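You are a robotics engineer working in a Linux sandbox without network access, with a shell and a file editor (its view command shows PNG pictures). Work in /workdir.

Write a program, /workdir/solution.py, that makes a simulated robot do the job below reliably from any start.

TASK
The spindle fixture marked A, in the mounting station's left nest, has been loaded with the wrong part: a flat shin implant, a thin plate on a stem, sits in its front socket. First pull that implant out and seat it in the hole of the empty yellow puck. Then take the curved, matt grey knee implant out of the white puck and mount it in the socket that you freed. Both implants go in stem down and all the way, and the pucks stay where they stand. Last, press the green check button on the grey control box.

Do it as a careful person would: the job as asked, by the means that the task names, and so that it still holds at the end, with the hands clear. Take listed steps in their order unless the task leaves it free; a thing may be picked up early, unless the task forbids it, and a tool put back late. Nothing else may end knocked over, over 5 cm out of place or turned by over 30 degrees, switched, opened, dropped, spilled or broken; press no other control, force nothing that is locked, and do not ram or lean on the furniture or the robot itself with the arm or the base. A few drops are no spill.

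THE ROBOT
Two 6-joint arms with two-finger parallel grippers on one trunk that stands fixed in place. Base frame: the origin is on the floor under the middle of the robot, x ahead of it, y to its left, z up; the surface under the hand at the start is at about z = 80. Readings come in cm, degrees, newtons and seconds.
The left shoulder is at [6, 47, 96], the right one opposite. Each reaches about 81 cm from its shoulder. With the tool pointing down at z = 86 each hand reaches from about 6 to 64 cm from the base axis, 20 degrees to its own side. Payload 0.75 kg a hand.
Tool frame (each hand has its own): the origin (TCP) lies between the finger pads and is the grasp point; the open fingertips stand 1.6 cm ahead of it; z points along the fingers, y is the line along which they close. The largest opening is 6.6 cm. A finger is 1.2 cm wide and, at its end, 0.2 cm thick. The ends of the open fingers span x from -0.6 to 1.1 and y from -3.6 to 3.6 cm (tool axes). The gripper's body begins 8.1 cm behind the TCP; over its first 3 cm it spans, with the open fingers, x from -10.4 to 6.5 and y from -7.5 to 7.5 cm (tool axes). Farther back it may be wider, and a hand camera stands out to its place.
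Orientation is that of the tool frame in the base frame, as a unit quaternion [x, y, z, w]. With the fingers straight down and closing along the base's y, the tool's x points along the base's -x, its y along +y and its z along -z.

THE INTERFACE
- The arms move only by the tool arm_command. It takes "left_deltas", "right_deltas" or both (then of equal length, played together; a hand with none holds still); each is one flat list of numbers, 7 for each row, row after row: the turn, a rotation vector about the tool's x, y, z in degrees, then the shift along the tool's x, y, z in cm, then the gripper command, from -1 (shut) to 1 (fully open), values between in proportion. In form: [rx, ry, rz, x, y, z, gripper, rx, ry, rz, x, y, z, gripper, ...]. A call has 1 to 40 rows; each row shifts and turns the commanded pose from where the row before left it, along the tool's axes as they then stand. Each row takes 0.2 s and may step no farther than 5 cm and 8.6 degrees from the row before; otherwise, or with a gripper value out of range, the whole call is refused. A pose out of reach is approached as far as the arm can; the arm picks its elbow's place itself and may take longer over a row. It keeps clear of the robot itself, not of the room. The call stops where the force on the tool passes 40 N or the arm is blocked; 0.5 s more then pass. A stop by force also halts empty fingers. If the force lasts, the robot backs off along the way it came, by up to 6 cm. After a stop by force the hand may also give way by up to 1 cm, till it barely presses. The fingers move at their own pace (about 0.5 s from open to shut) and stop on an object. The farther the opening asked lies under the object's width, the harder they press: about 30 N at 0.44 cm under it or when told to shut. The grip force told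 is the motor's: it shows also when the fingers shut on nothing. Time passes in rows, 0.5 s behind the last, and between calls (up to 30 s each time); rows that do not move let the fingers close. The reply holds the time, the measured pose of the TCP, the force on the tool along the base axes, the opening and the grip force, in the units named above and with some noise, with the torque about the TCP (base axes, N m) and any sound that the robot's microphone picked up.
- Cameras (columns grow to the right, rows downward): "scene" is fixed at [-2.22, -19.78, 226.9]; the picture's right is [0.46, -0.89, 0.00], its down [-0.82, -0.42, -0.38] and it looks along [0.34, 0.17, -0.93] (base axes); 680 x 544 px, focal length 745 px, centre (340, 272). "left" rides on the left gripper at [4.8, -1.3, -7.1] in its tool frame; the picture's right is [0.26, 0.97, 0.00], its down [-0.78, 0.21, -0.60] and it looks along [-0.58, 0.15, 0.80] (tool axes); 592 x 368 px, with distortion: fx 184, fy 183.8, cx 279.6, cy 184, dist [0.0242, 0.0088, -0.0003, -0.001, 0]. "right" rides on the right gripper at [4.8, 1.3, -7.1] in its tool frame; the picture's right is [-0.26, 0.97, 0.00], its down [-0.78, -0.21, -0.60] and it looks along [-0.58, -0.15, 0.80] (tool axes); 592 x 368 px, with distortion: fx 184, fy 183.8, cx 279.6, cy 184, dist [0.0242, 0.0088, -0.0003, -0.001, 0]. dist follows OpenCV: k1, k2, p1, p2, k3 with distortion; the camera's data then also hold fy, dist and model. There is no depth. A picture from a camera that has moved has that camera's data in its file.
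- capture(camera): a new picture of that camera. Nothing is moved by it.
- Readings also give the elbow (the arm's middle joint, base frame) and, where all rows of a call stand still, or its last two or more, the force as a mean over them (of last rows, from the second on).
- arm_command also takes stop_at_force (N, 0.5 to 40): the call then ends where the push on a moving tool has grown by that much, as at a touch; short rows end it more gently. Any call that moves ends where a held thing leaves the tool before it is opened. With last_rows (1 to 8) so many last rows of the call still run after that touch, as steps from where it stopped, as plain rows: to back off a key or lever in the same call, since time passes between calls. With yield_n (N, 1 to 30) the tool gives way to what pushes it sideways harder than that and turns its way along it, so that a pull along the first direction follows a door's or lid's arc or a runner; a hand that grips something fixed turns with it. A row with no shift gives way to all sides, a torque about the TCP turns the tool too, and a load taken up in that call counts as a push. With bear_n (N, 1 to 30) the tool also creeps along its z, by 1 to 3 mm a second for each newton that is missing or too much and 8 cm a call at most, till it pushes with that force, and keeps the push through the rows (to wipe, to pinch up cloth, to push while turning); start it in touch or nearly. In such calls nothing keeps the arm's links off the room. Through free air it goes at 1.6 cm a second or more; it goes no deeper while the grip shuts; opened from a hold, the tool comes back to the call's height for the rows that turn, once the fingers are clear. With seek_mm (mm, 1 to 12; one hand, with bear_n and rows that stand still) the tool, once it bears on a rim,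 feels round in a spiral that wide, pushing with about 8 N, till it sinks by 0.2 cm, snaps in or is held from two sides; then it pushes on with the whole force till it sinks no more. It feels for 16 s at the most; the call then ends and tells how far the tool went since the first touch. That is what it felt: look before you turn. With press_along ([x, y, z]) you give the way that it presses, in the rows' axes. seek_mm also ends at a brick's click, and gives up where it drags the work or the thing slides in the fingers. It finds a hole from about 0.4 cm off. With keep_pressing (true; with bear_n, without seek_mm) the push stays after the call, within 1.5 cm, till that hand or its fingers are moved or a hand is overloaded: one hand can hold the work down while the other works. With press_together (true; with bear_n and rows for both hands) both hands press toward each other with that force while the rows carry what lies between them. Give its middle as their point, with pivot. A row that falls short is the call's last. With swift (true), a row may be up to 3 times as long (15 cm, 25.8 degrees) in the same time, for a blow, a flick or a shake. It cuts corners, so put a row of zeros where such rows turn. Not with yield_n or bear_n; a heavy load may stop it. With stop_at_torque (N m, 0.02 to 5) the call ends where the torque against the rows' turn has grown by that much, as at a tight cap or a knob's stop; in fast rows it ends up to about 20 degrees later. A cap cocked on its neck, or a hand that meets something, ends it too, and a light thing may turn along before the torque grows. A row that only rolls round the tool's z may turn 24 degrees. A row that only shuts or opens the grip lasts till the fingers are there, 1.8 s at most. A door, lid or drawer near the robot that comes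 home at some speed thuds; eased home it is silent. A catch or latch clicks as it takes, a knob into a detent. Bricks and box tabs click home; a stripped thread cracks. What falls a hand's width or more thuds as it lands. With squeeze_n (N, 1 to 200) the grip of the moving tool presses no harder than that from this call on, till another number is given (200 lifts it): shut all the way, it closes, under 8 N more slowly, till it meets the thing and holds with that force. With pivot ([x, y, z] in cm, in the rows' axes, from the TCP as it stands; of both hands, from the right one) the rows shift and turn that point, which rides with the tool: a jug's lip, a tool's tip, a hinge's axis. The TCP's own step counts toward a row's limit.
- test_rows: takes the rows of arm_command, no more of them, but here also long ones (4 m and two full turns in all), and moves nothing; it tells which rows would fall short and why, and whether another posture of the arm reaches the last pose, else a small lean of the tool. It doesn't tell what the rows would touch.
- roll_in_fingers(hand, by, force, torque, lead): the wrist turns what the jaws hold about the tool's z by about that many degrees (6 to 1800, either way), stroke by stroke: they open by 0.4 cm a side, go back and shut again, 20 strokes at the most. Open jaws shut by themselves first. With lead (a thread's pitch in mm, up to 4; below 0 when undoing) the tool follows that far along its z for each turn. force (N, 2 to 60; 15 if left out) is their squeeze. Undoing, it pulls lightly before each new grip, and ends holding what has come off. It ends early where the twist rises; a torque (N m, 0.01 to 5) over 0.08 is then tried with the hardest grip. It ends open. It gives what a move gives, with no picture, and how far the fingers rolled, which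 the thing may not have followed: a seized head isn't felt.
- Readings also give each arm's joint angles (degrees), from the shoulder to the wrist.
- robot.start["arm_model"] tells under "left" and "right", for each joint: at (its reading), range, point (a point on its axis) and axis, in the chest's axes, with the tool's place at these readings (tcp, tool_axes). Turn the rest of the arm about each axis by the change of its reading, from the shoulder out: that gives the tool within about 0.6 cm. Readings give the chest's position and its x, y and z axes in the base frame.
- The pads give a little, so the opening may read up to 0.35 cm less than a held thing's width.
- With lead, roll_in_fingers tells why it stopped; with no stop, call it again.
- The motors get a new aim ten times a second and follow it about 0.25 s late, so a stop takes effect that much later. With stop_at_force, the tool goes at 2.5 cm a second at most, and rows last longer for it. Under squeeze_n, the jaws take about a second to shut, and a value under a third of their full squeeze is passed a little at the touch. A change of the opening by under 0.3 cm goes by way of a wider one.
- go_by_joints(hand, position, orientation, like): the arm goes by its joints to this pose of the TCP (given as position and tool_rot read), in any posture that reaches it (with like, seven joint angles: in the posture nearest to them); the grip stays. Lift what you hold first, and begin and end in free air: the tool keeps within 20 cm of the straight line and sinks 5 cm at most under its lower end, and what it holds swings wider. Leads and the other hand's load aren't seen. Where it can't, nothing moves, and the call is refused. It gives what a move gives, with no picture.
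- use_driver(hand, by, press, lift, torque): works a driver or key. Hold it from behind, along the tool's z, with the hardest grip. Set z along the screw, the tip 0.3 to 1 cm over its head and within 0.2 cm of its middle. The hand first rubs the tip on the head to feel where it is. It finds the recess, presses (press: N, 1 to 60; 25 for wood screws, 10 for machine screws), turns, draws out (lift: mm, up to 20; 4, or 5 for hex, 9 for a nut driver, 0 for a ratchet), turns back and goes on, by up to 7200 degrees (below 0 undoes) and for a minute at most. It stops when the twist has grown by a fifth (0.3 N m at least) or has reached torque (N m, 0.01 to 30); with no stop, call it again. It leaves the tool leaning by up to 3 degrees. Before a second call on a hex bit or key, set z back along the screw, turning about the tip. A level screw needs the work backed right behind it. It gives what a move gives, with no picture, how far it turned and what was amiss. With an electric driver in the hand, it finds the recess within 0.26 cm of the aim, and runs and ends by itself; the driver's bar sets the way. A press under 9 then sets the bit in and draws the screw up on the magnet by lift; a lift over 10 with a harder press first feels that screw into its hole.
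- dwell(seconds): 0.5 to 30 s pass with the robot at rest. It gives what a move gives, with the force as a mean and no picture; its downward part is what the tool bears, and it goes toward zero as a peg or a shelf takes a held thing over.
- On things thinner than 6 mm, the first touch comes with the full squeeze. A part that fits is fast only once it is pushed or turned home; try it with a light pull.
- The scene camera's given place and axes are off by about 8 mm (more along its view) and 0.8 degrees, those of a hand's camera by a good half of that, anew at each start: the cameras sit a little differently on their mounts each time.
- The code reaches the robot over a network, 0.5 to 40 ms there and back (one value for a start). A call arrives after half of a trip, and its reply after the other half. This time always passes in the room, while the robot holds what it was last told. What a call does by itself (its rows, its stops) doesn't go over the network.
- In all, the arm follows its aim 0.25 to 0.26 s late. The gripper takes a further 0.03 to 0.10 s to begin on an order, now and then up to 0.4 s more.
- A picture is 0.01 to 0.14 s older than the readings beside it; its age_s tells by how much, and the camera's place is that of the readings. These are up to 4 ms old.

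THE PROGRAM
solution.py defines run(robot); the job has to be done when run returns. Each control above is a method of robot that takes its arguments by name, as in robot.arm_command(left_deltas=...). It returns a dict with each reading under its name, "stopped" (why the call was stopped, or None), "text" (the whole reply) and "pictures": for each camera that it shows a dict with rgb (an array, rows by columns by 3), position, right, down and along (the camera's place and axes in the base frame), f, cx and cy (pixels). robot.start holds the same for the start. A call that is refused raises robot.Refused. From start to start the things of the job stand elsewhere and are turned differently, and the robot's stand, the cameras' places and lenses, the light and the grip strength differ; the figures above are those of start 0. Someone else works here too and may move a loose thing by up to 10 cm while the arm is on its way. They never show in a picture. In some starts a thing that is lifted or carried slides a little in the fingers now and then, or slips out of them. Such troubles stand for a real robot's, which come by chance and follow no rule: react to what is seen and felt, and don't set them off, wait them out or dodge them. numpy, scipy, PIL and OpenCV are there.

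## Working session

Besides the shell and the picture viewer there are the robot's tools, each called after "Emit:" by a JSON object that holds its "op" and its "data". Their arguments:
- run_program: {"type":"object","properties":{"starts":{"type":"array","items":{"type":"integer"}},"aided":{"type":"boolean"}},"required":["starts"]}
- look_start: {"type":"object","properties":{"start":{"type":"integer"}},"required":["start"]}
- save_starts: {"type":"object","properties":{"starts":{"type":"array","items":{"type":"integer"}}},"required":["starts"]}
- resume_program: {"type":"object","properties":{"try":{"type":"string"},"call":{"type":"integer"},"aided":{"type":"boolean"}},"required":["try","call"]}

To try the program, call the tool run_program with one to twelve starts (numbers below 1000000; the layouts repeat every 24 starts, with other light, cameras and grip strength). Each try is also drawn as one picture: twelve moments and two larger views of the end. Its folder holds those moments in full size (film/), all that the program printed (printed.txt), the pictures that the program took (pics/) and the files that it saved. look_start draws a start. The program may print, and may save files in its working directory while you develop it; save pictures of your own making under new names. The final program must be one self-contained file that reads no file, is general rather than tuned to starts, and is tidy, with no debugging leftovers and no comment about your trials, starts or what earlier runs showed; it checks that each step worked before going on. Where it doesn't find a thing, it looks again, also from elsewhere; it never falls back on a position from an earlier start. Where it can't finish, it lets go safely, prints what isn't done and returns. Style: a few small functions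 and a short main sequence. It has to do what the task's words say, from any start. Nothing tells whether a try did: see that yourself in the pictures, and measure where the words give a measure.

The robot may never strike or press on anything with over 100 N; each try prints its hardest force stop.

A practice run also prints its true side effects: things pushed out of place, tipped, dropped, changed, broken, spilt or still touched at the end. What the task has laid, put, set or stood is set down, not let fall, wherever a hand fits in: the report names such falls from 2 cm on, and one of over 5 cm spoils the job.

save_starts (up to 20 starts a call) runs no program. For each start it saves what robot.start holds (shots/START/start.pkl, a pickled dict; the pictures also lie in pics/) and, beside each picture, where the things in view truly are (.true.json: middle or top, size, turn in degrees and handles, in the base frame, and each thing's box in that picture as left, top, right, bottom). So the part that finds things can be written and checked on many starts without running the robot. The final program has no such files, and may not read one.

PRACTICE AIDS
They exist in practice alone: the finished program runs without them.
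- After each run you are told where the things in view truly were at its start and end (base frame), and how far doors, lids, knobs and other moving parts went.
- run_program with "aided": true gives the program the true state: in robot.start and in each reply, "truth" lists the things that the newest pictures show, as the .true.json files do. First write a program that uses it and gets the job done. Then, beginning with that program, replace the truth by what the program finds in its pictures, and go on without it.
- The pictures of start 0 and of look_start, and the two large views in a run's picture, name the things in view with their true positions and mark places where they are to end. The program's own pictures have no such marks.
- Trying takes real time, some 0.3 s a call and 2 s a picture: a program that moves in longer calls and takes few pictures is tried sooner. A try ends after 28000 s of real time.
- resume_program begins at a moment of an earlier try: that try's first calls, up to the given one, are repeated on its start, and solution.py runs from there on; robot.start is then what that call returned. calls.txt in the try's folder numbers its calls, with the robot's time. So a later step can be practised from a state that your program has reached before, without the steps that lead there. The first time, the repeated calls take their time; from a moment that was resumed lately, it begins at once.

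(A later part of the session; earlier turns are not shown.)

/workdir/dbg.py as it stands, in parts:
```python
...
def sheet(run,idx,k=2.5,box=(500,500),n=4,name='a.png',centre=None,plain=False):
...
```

```bash
cd /workdir && grep -v "  fit" runs/012_start1/dev.txt | cut -c1-170; grep "  fit" runs/012_start1/dev.txt | awk '{printf "%s:%s:%s ",$2,substr($3,1,1),$NF}'
```

```text
spot fixture [ 68.78 -19.26 106.3 ]
spot yellow [ 40.   -28.75  84.6 ]
spot white [ 43.65 -11.42  84.7 ]
fingers 0.8200750464843963 [ 0.37 -0.42 -0.95]
approach 5 # 9 t 16.0 [ 62.8 -18.9 107.9] [ 0.02  0.15 -0.44  0.04  0.31 -0.06] F [-15  -9  -2] gap 2.6 q [  37   26   86 -110   42   28]
approach 2.5 # 11 t 17.7 [ 65.3 -19.  108.3] [ 0.12  0.21  0.04  0.23 -0.05 -0.3 ] F [-18 -10  -2] gap 2.6 q [  35   29   79 -108   40   24]
approach 2.5 # 13 t 19.4 [ 65.4 -19.1 107.5] [ 0.08 -0.07 -0.65 -0.65  0.67  0.34] F [15 13 -2] gap 2.6 q [  35   29   80 -110   39   25]
approach 2.5 # 15 t 20.9 [ 65.3 -19.3 107.8] [ 0.12 -0.06 -0.47 -0.15  0.12  0.02] F [ 3  2 -6] gap 2.6 q [  35   29   80 -110   39   26]
approach 2.5 # 17 t 22.3 [ 65.3 -19.1 108.1] [ 0.07 -0.12 -0.05 -0.03  0.22  0.22] F [ 0 -1 -8] gap 2.6 q [  35   29   80 -109   39   25]
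approach 0 # 19 t 24.3 [ 67.8 -19.3 108.3] [ 0.08 -0.19  0.29  0.31 -0.32 -0.1 ] F [-16  -9  -1] gap 2.6 q [  33   33   73 -107   37   22]
approach 0 # 21 t 25.9 [ 67.8 -19.3 108. ] [ 0.02 -0.13 -0.08 -0.05  0.01  0.08] F [ 1 -1  4] gap 2.6 q [  33   33   73 -107   37   22]
gripped # 23 t 28.0 [ 67.8 -19.4 108.2] [ 0.09 -0.07 -0.1  -0.02 -0.45 -0.22] F [-1 -3  4] gap 0.54 q [  33   33   73 -108   37   22]
    slip [-0.02  0.01 -0.04 -0.06  1.67  0.12]
    slip [-0.04  0.01  0.02 -0.01  0.45  0.2 ]
lift # 25 t 30.1 [ 67.9 -19.2 108.4] [ 0.09  0.13 -1.3  -0.68  1.41 -0.03] F [  6   1 -13] gap 0.54 q [  33   33   72 -103   36   17]
    slip [-0.01  0.1   0.   -0.09  1.06 -0.17]
lift # 27 t 32.5 [ 67.5 -18.7 113.7] [-0.25  0.66  0.99  0.35 -0.68  0.79] F [ -3   0 -10] gap 0.55 q [ 34  31  67 -97  36   9]
yaw -30 8.646554540159576 True
    slip [-0.02  0.06  0.    0.48  1.14 -0.3 ]
    slip [-0.01  0.04 -0.    0.35  0.82 -0.  ]
put 2.2 off [-0.1  -0.16 -0.02 -0.56  0.22  0.25] # 34 t 42.7 [ 38.8 -27.4  91.9]  F [-5 -9  6] gap 0.55 q [ 62  30 124 -88  92  62]
    slip [-0.05  0.04 -0.01  0.46  0.99 -0.06]
put 1.0 off [ 0.13  0.08 -0.06  0.34  0.25  0.15] # 36 t 44.4 [ 39.  -27.3  90.5]  F [-4 -8  4] gap 0.55 q [ 62  33 123 -88  92  64]
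    slip [-0.05  0.06 -0.02  0.39  1.06  0.  ]
put 1.0 off [ 0.17  0.06  0.    0.35 -0.07  0.47] # 38 t 45.7 [ 39.  -27.3  90.5]  F [2 3 3] gap 0.55 q [ 62  33 123 -88  93  65]
    slip [-0.03  0.05 -0.    0.37  1.17  0.06]
put 1.0 off [ 0.05 -0.12 -0.04  0.09 -0.34 -0.  ] # 40 t 47.3 [ 38.9 -27.4  90.6]  F [ -3 -10   5] gap 0.55 q [ 62  33 123 -87  93  65]
    slip [ 0.01  0.03  0.    0.09  0.73 -0.05]
put -0.6 off [ 0.04 -0.16  0.66 -0.24 -0.98 -0.34] # 42 t 49.2 [ 38.8 -27.5  89.5]  F [ -4 -10  12] gap 0.55 q [ 62  35 122 -87  94  66]
    slip [-0.02 -0.01 -0.01  0.26  1.47  0.07]
put -1.6 off [ 0.1  -0.08  0.14  0.15  0.47  0.36] # 44 t 51.1 [ 38.9 -27.3  88.1]  F [-3 -7  7] gap 0.55 q [ 62  37 121 -87  93  68]
    slip [-0.   -0.03  0.01  0.08  1.19 -0.04]
put -2.2 off [ 0.2  -0.12  0.13 -0.26 -0.52 -0.26] # 46 t 52.7 [ 38.7 -27.3  87.5]  F [ -2 -10   6] gap 0.55 q [ 62  39 121 -87  93  69]
SEATED? [ -0.08   0.42  -1.92  -1.37  -1.84 -30.11]
approach 5 # 56 t 72.0 [ 37.6 -11.2  90. ] [-0.27 -0.3  -0.94 -0.69  2.37 -0.12] F [2 2 5] gap 6.59 q [ 70  27 112 -88  64 132]
approach 5 # 58 t 73.7 [ 37.8 -10.8  91.1] [-0.1   0.14  0.19  0.18 -0.27 -0.09] F [ 0 -3 -7] gap 6.59 q [ 70  27 111 -90  66 134]
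approach 2.5 # 60 t 75.6 [ 40.6 -11.1  89.8] [ 0.4  -0.13 -0.36  0.38 -0.26 -0.44] F [-5 -8  3] gap 6.59 q [ 66  30 109 -93  63 135]
approach 2.5 # 62 t 77.4 [ 40.3 -11.   89.9] [ 0.05 -0.05 -0.1   0.07  0.04 -0.07] F [ 6 13 -9] gap 6.59 q [ 67  29 110 -92  63 134]
approach 0 # 64 t 79.3 [ 42.6 -11.   89.2] [ 0.08  0.    0.04 -0.22  0.58  0.2 ] F [ -8 -11   5] gap 6.59 q [ 64  31 107 -94  61 133]
gripped # 66 t 81.5 [ 42.7 -10.9  89.1] [ 0.2   0.09  0.02 -0.24  0.44  0.48] F [-4 -8  4] gap 5.98 q [ 64  31 107 -95  61 133]
    slip [-0.01  0.08  0.01 -0.14  0.45  0.4 ]
    slip [-0.03  0.03 -0.02  0.03  0.23  0.01]
lift # 68 t 83.7 [ 42.6 -11.   90.2] [-0.12 -0.16 -0.43 -0.94  0.34 -0.09] F [  3   7 -12] gap 5.98 q [ 64  30 107 -93  61 130]
    slip [-0.01  0.02 -0.02 -0.03  0.34  0.63]
lift # 70 t 85.8 [ 42.5 -10.9  93.3] [-0.19 -0.03 -0.35 -0.23  0.07 -0.24] F [ -1  -2 -12] gap 5.98 q [ 64  26 106 -90  61 126]
   !! 73 arm_command stopped in row 8 (right hand): the force on the tool passed its limit at 40 N (the readings are from after the stop); the commanded pose is now the m
    slip [ 0.14 -0.08 -0.16 -0.19  2.94  0.32]
    slip [ 0.1  -0.08 -0.14 -1.14  2.02  0.06]
put 2.2 off [-0.04  0.62  0.56 -0.83 -1.17  0.68] # 76 t 97.9 [ 67.7 -18.4 115.3]  F [28 18  4] gap 5.98 q [ 34  33  51 -56  42  58]
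    slip [ 0.08 -0.04  0.08 -0.52  2.12 -0.01]
put 2.2 off [ 0.06  0.26  0.25  1.01 -0.67 -0.24] # 78 t 99.7 [ 67.8 -18.9 114.9]  F [25 19  1] gap 5.98 q [ 33  33  51 -55  42  59]
    slip [-0.05  0.01  0.15 -0.31  0.92 -0.07]
put 1.0 off [-0.04 -0.2   0.44  0.53 -1.63 -0.26] # 80 t 102.0 [ 67.9 -19.3 113.8]  F [24 17  2] gap 5.98 q [ 33  32  55 -58  41  61]
    slip [-0.02 -0.03  0.13 -1.04  1.48  0.33]
put 1.0 off [-0.09 -0.23  0.41 -0.5  -0.01  0.27] # 82 t 104.3 [ 67.9 -19.3 113.9]  F [-24 -16 -11] gap 5.98 q [ 33  33  53 -54  42  57]
    slip [ 0.07 -0.02 -0.22 -0.07  2.09  0.53]
put 1.0 off [ 0.04 -0.12 -0.34  0.65  1.12  0.39] # 84 t 106.0 [ 68.  -19.2 113.4]  F [-22 -17 -11] gap 5.98 q [ 33  33  53 -54  42  58]
    slip [ 0.1  -0.01 -0.21  0.26  2.26  0.34]
put -0.6 off [-0.01  0.21 -0.2   0.77  0.17  0.01] # 86 t 108.5 [ 67.8 -18.9 112. ]  F [24 16  2] gap 5.98 q [ 33  33  57 -60  40  64]
    slip [ 0.14 -0.02 -0.18  0.19  2.99  0.13]
put -1.6 off [-0.05  0.38  0.02  0.59  0.68  0.02] # 88 t 110.6 [ 67.8 -18.7 111.1]  F [22 18  1] gap 5.98 q [ 34  33  59 -63  39  67]
    slip [ 0.11 -0.01 -0.19  0.34  2.23  0.27]
put -2.7 off [-0.16  0.4   0.26  0.68 -0.95  0.51] # 90 t 112.8 [ 67.5 -18.7 110.2]  F [21 17  1] gap 5.98 q [ 34  32  62 -67  37  72]
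   !! 91 arm_command None ['heard: thud']
SEATED? [ 0.28 -0.25 -2.35  1.56  1.78  4.22]
left fingers 0.7259635245937153 [-0.44 -0.04  0.59]
3:f:0.74 4:f:0.74 5:f:0.74 6:f:0.74 7:f:0.73 8:f:0.74 9:f:0.74 10:f:0.73 11:f:0.7 11:s:0.8 12:s:0.82 13:s:0.77 14:y:0.82 14:s:0.61 15:y:0.8 15:s:0.61 16:y:0.81 16:s:0.7 17:y:0.81 17:s:0.7 18:y:0.84 18:s:0.69 19:y:0.78 19:s:0.67 20:y:0.84 20:s:0.68 21:y:0.85 21:s:0.62 22:y:0.88 22:s:0.71 23:w:0.81 24:w:0.82 25:w:0.85 26:w:0.77 27:w:0.8 28:w:0.8 29:w:0.73 29:k:0.76 30:k:0.75 31:k:0.74 32:f:0.7 32:k:0.53 33:f:0.67 33:k:0.52 34:f:0.69 34:k:0.54 35:f:0.7 35:k:0.55 36:f:0.69 36:k:0.51 37:f:0.71 37:k:0.52 38:f:0.72 38:k:0.55 39:f:0.72 39:k:0.51 40:f:0.7 40:k:0.47 41:f:0.77 41:k:0.27 
```

```bash
cd /workdir && python -c "
from dbg import *
sheet('012_start1',[19,21,22,29,31,32,36,40],k=1.6,box=(520,590),centre=[0,1,0.3])"
```

```text
(no output)
```

View /workdir/mine/a.png

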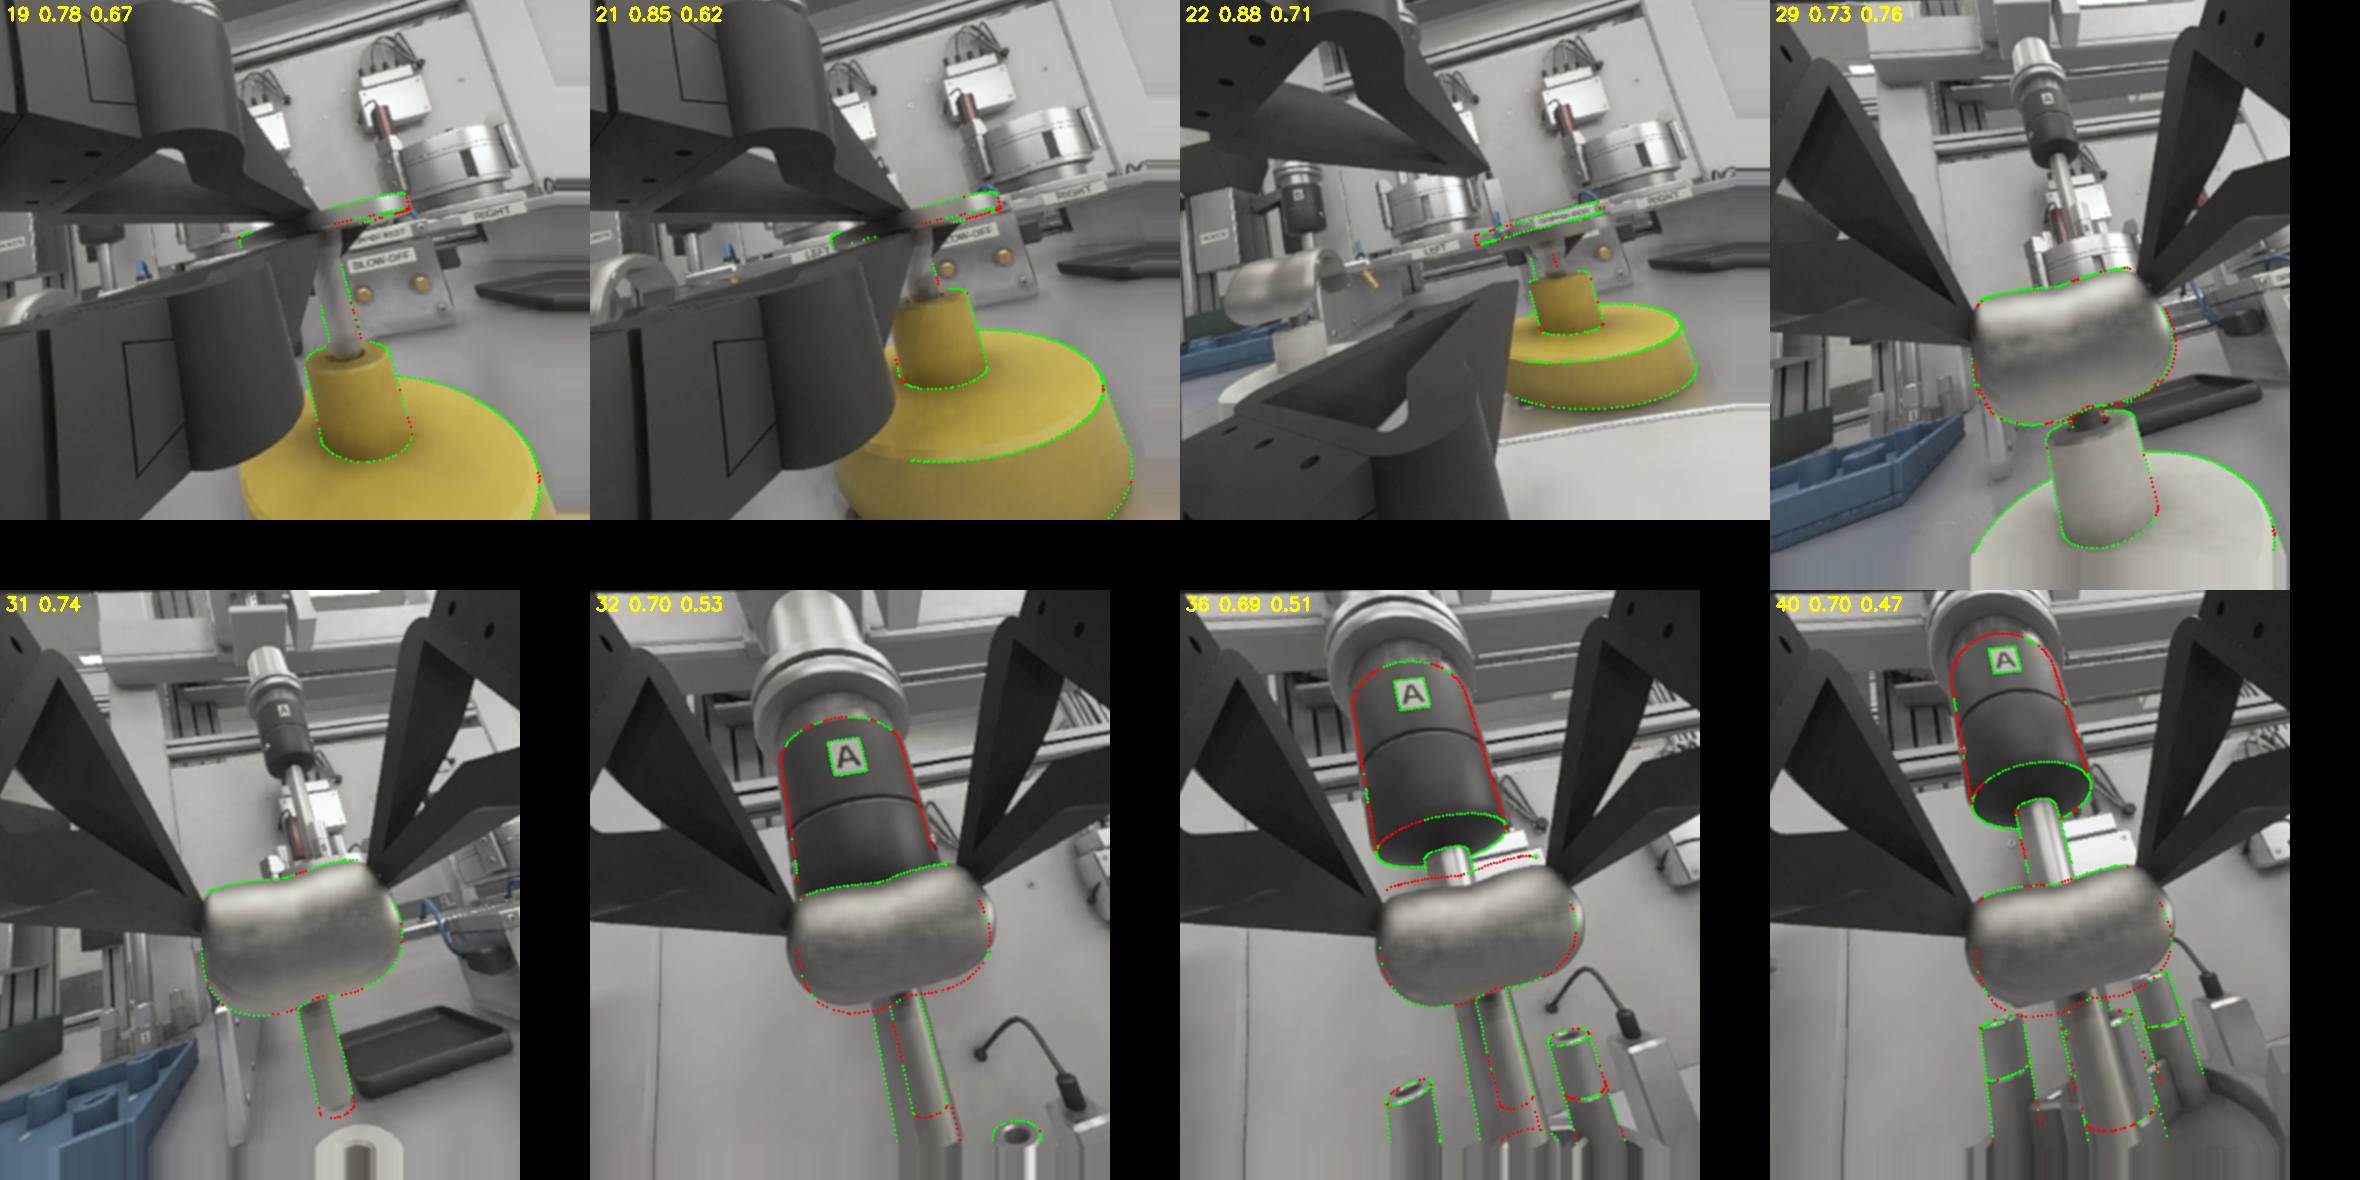

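```bash
cd /workdir && python -c "
from dbg import *
sheet('012_start1',[42,45,46,47,48,49],k=1.1,box=None,n=3)"
```

```text
(no output)
```

View /workdir/mine/a.png

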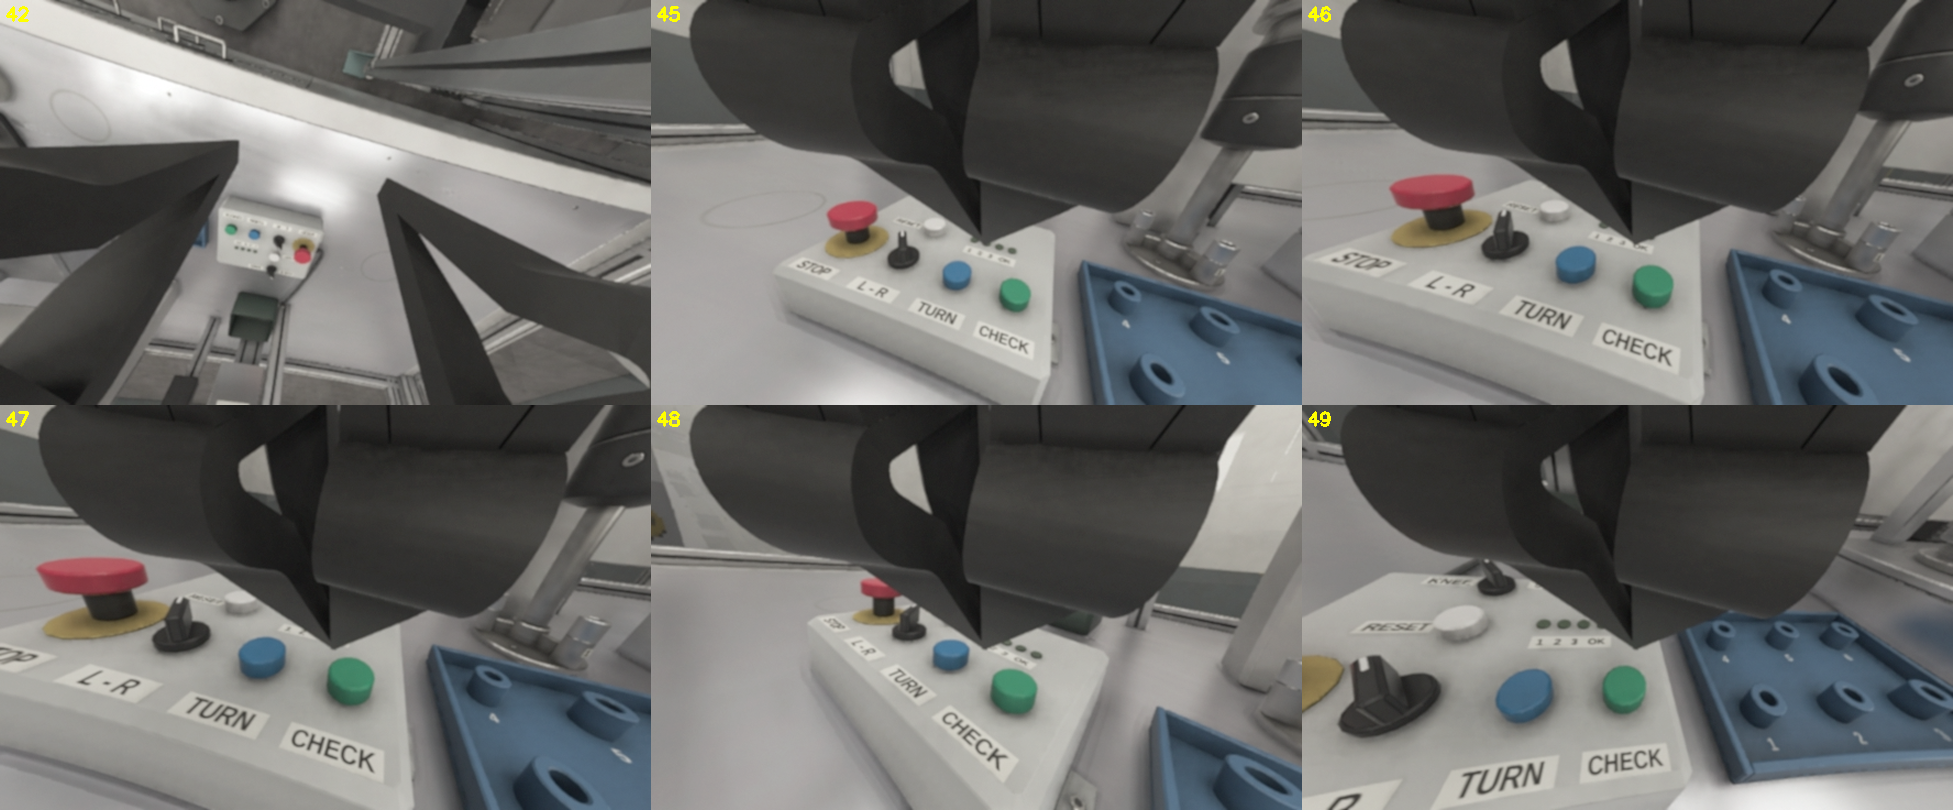

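```bash
cd /workdir && cat vis.py
```

```text
from functools import cached_property

import cv2
import numpy as np
from scipy.ndimage import map_coordinates
from scipy.spatial import ConvexHull
from scipy.spatial.transform import Rotation

UP = np.array([0.0, 0.0, 1.0])


def pose(position=(0, 0, 0), turn=(0, 0, 0)):
    """4 x 4 pose from a position and a rotation vector in degrees."""
    T = np.eye(4)
    T[:3, :3], T[:3, 3] = Rotation.from_rotvec(turn, degrees=True).as_matrix(), position
    return T


def inv(T):
    return np.linalg.inv(T)


def apply(T, points):
    return np.asarray(points) @ T[:3, :3].T + T[:3, 3]


def turn_of(T):
    return Rotation.from_matrix(T[:3, :3]).as_rotvec(degrees=True)


def unit(v):
    return v / (np.linalg.norm(v, axis=-1, keepdims=True) + 1e-12)


class Part:
    """A convex solid. tone: +1 if it looks brighter than what is round it, -1 if darker, 0 if either."""

    def __init__(self, points, tone=0, weight=1.0):
        self.points, self.tone, self.weight = np.array(points, float), tone, weight
        hull = ConvexHull(self.points)
        self.planes = np.unique(hull.equations.round(6), axis=0)
        face, corner = np.nonzero(hull.neighbors > np.arange(len(hull.neighbors))[:, None])
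        n1, n2 = hull.equations[face, :3], hull.equations[hull.neighbors[face, corner], :3]
        real = np.sum(n1 * n2, 1) < 0.99999
        self.n1, self.n2 = n1[real], n2[real]
        self.a, self.b = (self.points[hull.simplices[face, (corner + k) % 3]][real] for k in (1, 2))

    def outline(self, eye, spacing):
        """Rows of point, tangent, outward direction, tone and weight on its silhouette and sharp edges."""
        front1, front2 = (np.sum((eye - self.a) * n, 1) > 0 for n in (self.n1, self.n2))
        sharp = np.sum(self.n1 * self.n2, 1) < 0.5
        shown = np.nonzero((front1 != front2) | (sharp & front1))[0]
        ends = np.cumsum(np.linalg.norm(self.b - self.a, axis=1)[shown])
        at = np.arange(spacing / 2, ends[-1], spacing)
        i = np.searchsorted(ends, at)
        e = shown[i]
        along = unit(self.b - self.a)[e]
        tone = self.tone * (front1 != front2)[e]
        return np.c_[self.b[e] - along * (ends[i] - at)[:, None], along, unit(self.n1 + self.n2)[e],
                     tone, np.full(len(e), self.weight)]

    def hides(self, points, eye):
        start = points @ self.planes[:, :3].T + self.planes[:, 3] + 0.01
        rate = self.planes[:, :3] @ eye + self.planes[:, 3] + 0.01 - start
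        t = -start / np.where(rate == 0, 1e-9, rate)
        return np.where(rate < 0, t, 0).max(1) < np.where(rate >= 0, t, 1).min(1)


def outline(parts, eye, spacing):
    rows = []
    for part in (p for p in parts if p.weight):
        edge = part.outline(eye, spacing)
        for other in (p for p in parts if p is not part):
            edge = edge[~other.hides(edge[:, :3], eye)]
        rows.append(edge)
    return np.vstack(rows)


def disc(radius, z, x=0.0, y=0.0):
    a = np.linspace(0, 2 * np.pi, 48, endpoint=False)
    return np.c_[x + radius * np.cos(a), y + radius * np.sin(a), np.full(48, z)]


def cylinder(radius, z0, z1, x=0.0, y=0.0, **look):
    return Part(np.vstack([disc(radius, z0, x, y), disc(radius, z1, x, y)]), **look)


def label(x, half_width, z0, z1, y=0.0, **look):
    return Part([[x + dx, y + dy, z] for dx in (0, 0.004) for dy in (-half_width, half_width) for z in (z0, z1)], **look)


class View:
    """A picture with its camera."""

    def __init__(self, picture):
        self.data = picture
        self.rgb = picture['rgb'].astype(np.float32)
        self.camera = np.eye(4)
        self.camera[:3] = np.transpose([picture[k] for k in ('right', 'down', 'along', 'position')])
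        self.free = np.zeros(self.rgb.shape[:2], np.uint8)
        self.free[4:-4, 4:-4] = 1

    def project(self, points):
        c = (np.asarray(points) - self.camera[:3, 3]) @ self.camera[:3, :3]
        x, y = (np.clip(c[..., k] / np.maximum(c[..., 2], 0.1), -4, 4) for k in (0, 1))
        k1, k2, p1, p2, _ = self.data.get('dist', [0] * 5)
        r2 = x * x + y * y
        gain = 1 + k1 * r2 + k2 * r2 * r2
        x, y = x * gain + 2 * p1 * x * y + p2 * (r2 + 2 * x * x), y * gain + p1 * (r2 + 2 * y * y) + 2 * p2 * x * y
        return np.stack([self.data['cx'] + self.data['f'] * x, self.data['cy'] + self.data.get('fy', self.data['f']) * y], -1)

    def rays(self, uv):
        d = self.data
        K = np.array([[d['f'], 0, d['cx']], [0, d.get('fy', d['f']), d['cy']], [0, 0, 1]])
        xy = cv2.undistortPoints(np.reshape(uv, (-1, 1, 2)).astype(float), K, np.array(d.get('dist', [0] * 5), float))[:, 0]
        return np.c_[xy, np.ones(len(xy))] @ self.camera[:3, :3].T

    def levelling_turn(self, doubt):
        """The turn of the camera, of about doubt degrees, that puts the station's straight edges along the base axes."""
        ends = cv2.createLineSegmentDetector().detect(cv2.cvtColor(self.data['rgb'], cv2.COLOR_RGB2GRAY))[0].reshape(-1, 2, 2)
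        length = np.linalg.norm(ends[:, 0] - ends[:, 1], axis=1)
        keep = (length > 12) & self.is_free(ends.mean(1))
        planes = unit(np.cross(self.rays(ends[keep, 0]), self.rays(ends[keep, 1])))
        rng, best = np.random.default_rng(0), np.zeros(3)
        for spread, scale in ((doubt, 1.5), (1.5, 0.8), (0.5, 0.5), (0.15, 0.5)):
            turns = best + rng.normal(size=(1500, 3)) * spread
            miss = np.degrees(np.abs(planes @ Rotation.from_rotvec(turns, degrees=True).as_matrix().transpose(0, 2, 1)).min(2))
            score = np.exp(-0.5 * (miss / scale) ** 2) @ np.minimum(length[keep], 80) - 60 * np.sum((turns / doubt) ** 2, 1)
            best = turns[score.argmax()]
        return best

    def cover(self, parts, T, margin=3):
        """Leave out what these parts hide."""
        for part in parts:
            hull = cv2.convexHull(self.project(apply(T, part.points)).round().astype(np.int32))
            cv2.fillConvexPoly(self.free, hull, 0)
            cv2.polylines(self.free, [hull], True, 0, 2 * margin + 1)
        return self

    def copy(self):
        twin = View(self.data)
        twin.camera, twin.free = self.camera, self.free.copy()
        return twin

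    def edges(self, parts, T, pixels):
        """Samples of the parts' visible edges about that many pixels apart, their places and normals in the picture."""
        eye = apply(inv(T), self.camera[:3, 3])
        middle = np.mean([p.points.mean(0) for p in parts], 0)
        edge = outline(parts, eye, pixels * np.linalg.norm(eye - middle) / self.data['f'])
        uv = self.project(apply(T, edge[:, :3]))
        along, out = (self.project(apply(T, edge[:, :3] + 0.01 * edge[:, k:k + 3])) - uv for k in (3, 6))
        normal = unit(along[:, ::-1] * [1, -1])
        return edge, uv, normal * np.where(np.sum(normal * out, 1) < 0, -1, 1)[:, None]

    def is_free(self, uv):
        return map_coordinates(self.free, [uv[..., 1], uv[..., 0]], order=0) > 0

    @cached_property
    def edge_layers(self):
        """Its thin edges at three blurs, by the direction in which it brightens (16 layers), then regardless of sign (8)."""
        smooth = cv2.GaussianBlur(self.rgb, None, 0.7)
        gx, gy = cv2.Sobel(smooth, cv2.CV_32F, 1, 0) / 8, cv2.Sobel(smooth, cv2.CV_32F, 0, 1) / 8
        channel = np.argmax(gx ** 2 + gy ** 2, 2)[..., None]
        gx, gy = (np.take_along_axis(g, channel, 2)[..., 0] for g in (gx, gy))
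        thin = cv2.Canny((gx * 50).astype(np.int16), (gy * 50).astype(np.int16), 70, 130, L2gradient=True) > 0
        strength, angle = np.minimum(np.hypot(gx, gy) / 6, 1) * thin * self.free, np.arctan2(gy, gx)
        layers = np.array([strength * np.exp(14 * (np.cos(angle - k * np.pi / 8) - 1)) for k in range(16)], np.float32)
        layers = np.concatenate([layers, layers[:8] + layers[8:]])
        return {blur: np.array([cv2.GaussianBlur(m, None, blur) for m in layers]) for blur in (3.0, 1.8, 1.0)}

    def steps(self, uv, normal, tone, reach):
        """Offset along each normal to the likeliest brightness step, and that step's height per pixel."""
        s = np.arange(-reach - 1, reach + 1.01, 0.5)
        total = 0
        for side in (-1.5, -0.75, 0, 0.75, 1.5):
            at = (uv + side * normal[:, ::-1] * [1, -1])[:, None] + s[:, None] * normal[:, None]
            total = total + cv2.remap(self.rgb, at.astype(np.float32), None, cv2.INTER_LINEAR) / 5
        slope = (total[:, :-3] - total[:, 3:]) / 1.5
        height = np.sqrt(np.mean(slope ** 2, 2)) * (slope.sum(2) * tone[:, None] >= 0)
        s, low, mid, high = (s[2:-2][:-1] + 0.25), height[:, :-2], height[:, 1:-1], height[:, 2:]
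        merit = np.minimum(mid, 12) * (1 + mid / 200) * (mid >= low) * (mid >= high) * np.exp(-0.5 * (s / (0.6 * reach)) ** 2)
        pick = np.arange(len(uv)), merit.argmax(1)
        shift = 0.25 * (high - low)[pick] / np.maximum((2 * mid - low - high)[pick], 1e-6)
        return s[pick[1]] + np.clip(shift, -0.25, 0.25), mid[pick] * (merit[pick] > 0)


def matches(view, parts, T, reach):
    edge, uv, normal = view.edges(parts, T, 2.0)
    free = view.is_free(uv)
    edge, uv, normal = edge[free], uv[free], normal[free]
    if len(edge) == 0:
        return edge, uv, normal, np.zeros(0), np.zeros(0)
    offset, height = view.steps(uv, normal, edge[:, 9], reach)
    return edge, uv, normal, offset, np.clip((height - 1) / 4, 0, 1)


def refine(view, parts, T, spread, reaches=(6, 4, 3, 2, 2)):
    """Fit the pose to the picture's edges; spread is how far off T may be (cm and degrees, own axes).

    Returns the pose and the share of the expected edges that the picture shows."""
    x, share = np.zeros(6), 0.0
    for reach in reaches:
        now = T @ pose(x[:3], x[3:])
        edge, uv, normal, offset, trust = matches(view, parts, now, reach)
        if len(edge) < 25:
            return T, 0.0
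        J = np.transpose([np.sum((view.project(apply(now @ pose(d[:3], d[3:]), edge[:, :3])) - uv) * normal, 1) / 0.01
                          for d in np.eye(6) * 0.01])
        dx, prior = np.zeros(6), np.diag(4 / np.square(spread))
        for scale in (reach, reach / 2, reach / 4, reach / 4):
            w = trust * edge[:, 10] / (1 + ((offset - J @ dx) / scale) ** 2) ** 2
            dx = np.linalg.solve(J.T @ (w[:, None] * J) + prior, J.T @ (w * offset) - prior @ x)
        x += dx
        share = np.average(trust * np.exp(-0.5 * ((offset - J @ dx) / 0.7) ** 2), weights=edge[:, 10])
    return T @ pose(x[:3], x[3:]), share


def likely_poses(view, parts, T, spread, count):
    """Of count poses up to twice spread away from T, the few whose edges suit the picture best, with their scores."""
    rng = np.random.default_rng(0)
    edge, _, normal = view.edges(parts, T, 2.0)
    pick = rng.choice(len(edge), 200, p=edge[:, 10] / edge[:, 10].sum())
    edge, normal = edge[pick], normal[pick]
    bins = np.round(np.arctan2(normal[:, 1], normal[:, 0]) / (np.pi / 8)).astype(int) % 16
    layer = np.where(edge[:, 9] == 0, 16 + bins % 8, np.where(edge[:, 9] < 0, bins, (bins + 8) % 16))
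    tries = rng.uniform(-2, 2, (count, 6)) * spread
    for blur, layers in view.edge_layers.items():
        turned = edge[:, :3] @ Rotation.from_rotvec(tries[:, 3:], degrees=True).as_matrix().transpose(0, 2, 1)
        uv = view.project(apply(T, turned + tries[:, None, :3])).round().astype(int)
        u, v = np.clip(uv[..., 0], 0, layers.shape[2] - 1), np.clip(uv[..., 1], 0, layers.shape[1] - 1)
        score = np.sum(layers[layer, v, u] * view.free[v, u], 1) / np.maximum(view.free[v, u].sum(1), 140)
        best = np.argsort(-score)[:40]
        found, places = tries[best], uv[best]
        tries = np.repeat(found, 25, 0) + rng.normal(size=(1000, 6)) * spread * 0.05 * blur * (np.arange(1000) % 25 > 0)[:, None]
    distinct = [0]
    for i in range(40):
        if len(distinct) < 4 and np.abs(places[i] - places[distinct]).max((1, 2)).min() > 3:
            distinct.append(i)
    return [(score[best[i]], T @ pose(found[i, :3], found[i, 3:])) for i in distinct]


def search(view, parts, guesses, spread, count=1500):
    """The best fit of the parts round any of the guessed poses."""
    poses = sorted((p for T in guesses for p in likely_poses(view, parts, T, np.array(spread), count)), key=lambda p: -p[0])
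    return max((refine(view, parts, T, spread) for _, T in poses[:6]), key=lambda fit: fit[1])


def coloured_spot(view, tint, places, radius):
    """In a grid of places, the middle of the disc that stands out most by this tint, and by how much it does."""
    uv = view.project(places).astype(np.float32)
    rgb = cv2.remap(view.rgb, uv, None, cv2.INTER_LINEAR)
    share = np.min(rgb @ np.transpose(tint), 2) / (rgb.mean(2) + 60) * view.is_free(uv)
    cells = radius / np.linalg.norm(places[0, 0] - places[0, 1])
    merit = cv2.GaussianBlur(share, None, 0.6 * cells) - cv2.GaussianBlur(share, None, 2 * cells)
    best = np.unravel_index(merit.argmax(), merit.shape)
    return pose(places[best]), merit[best]
```

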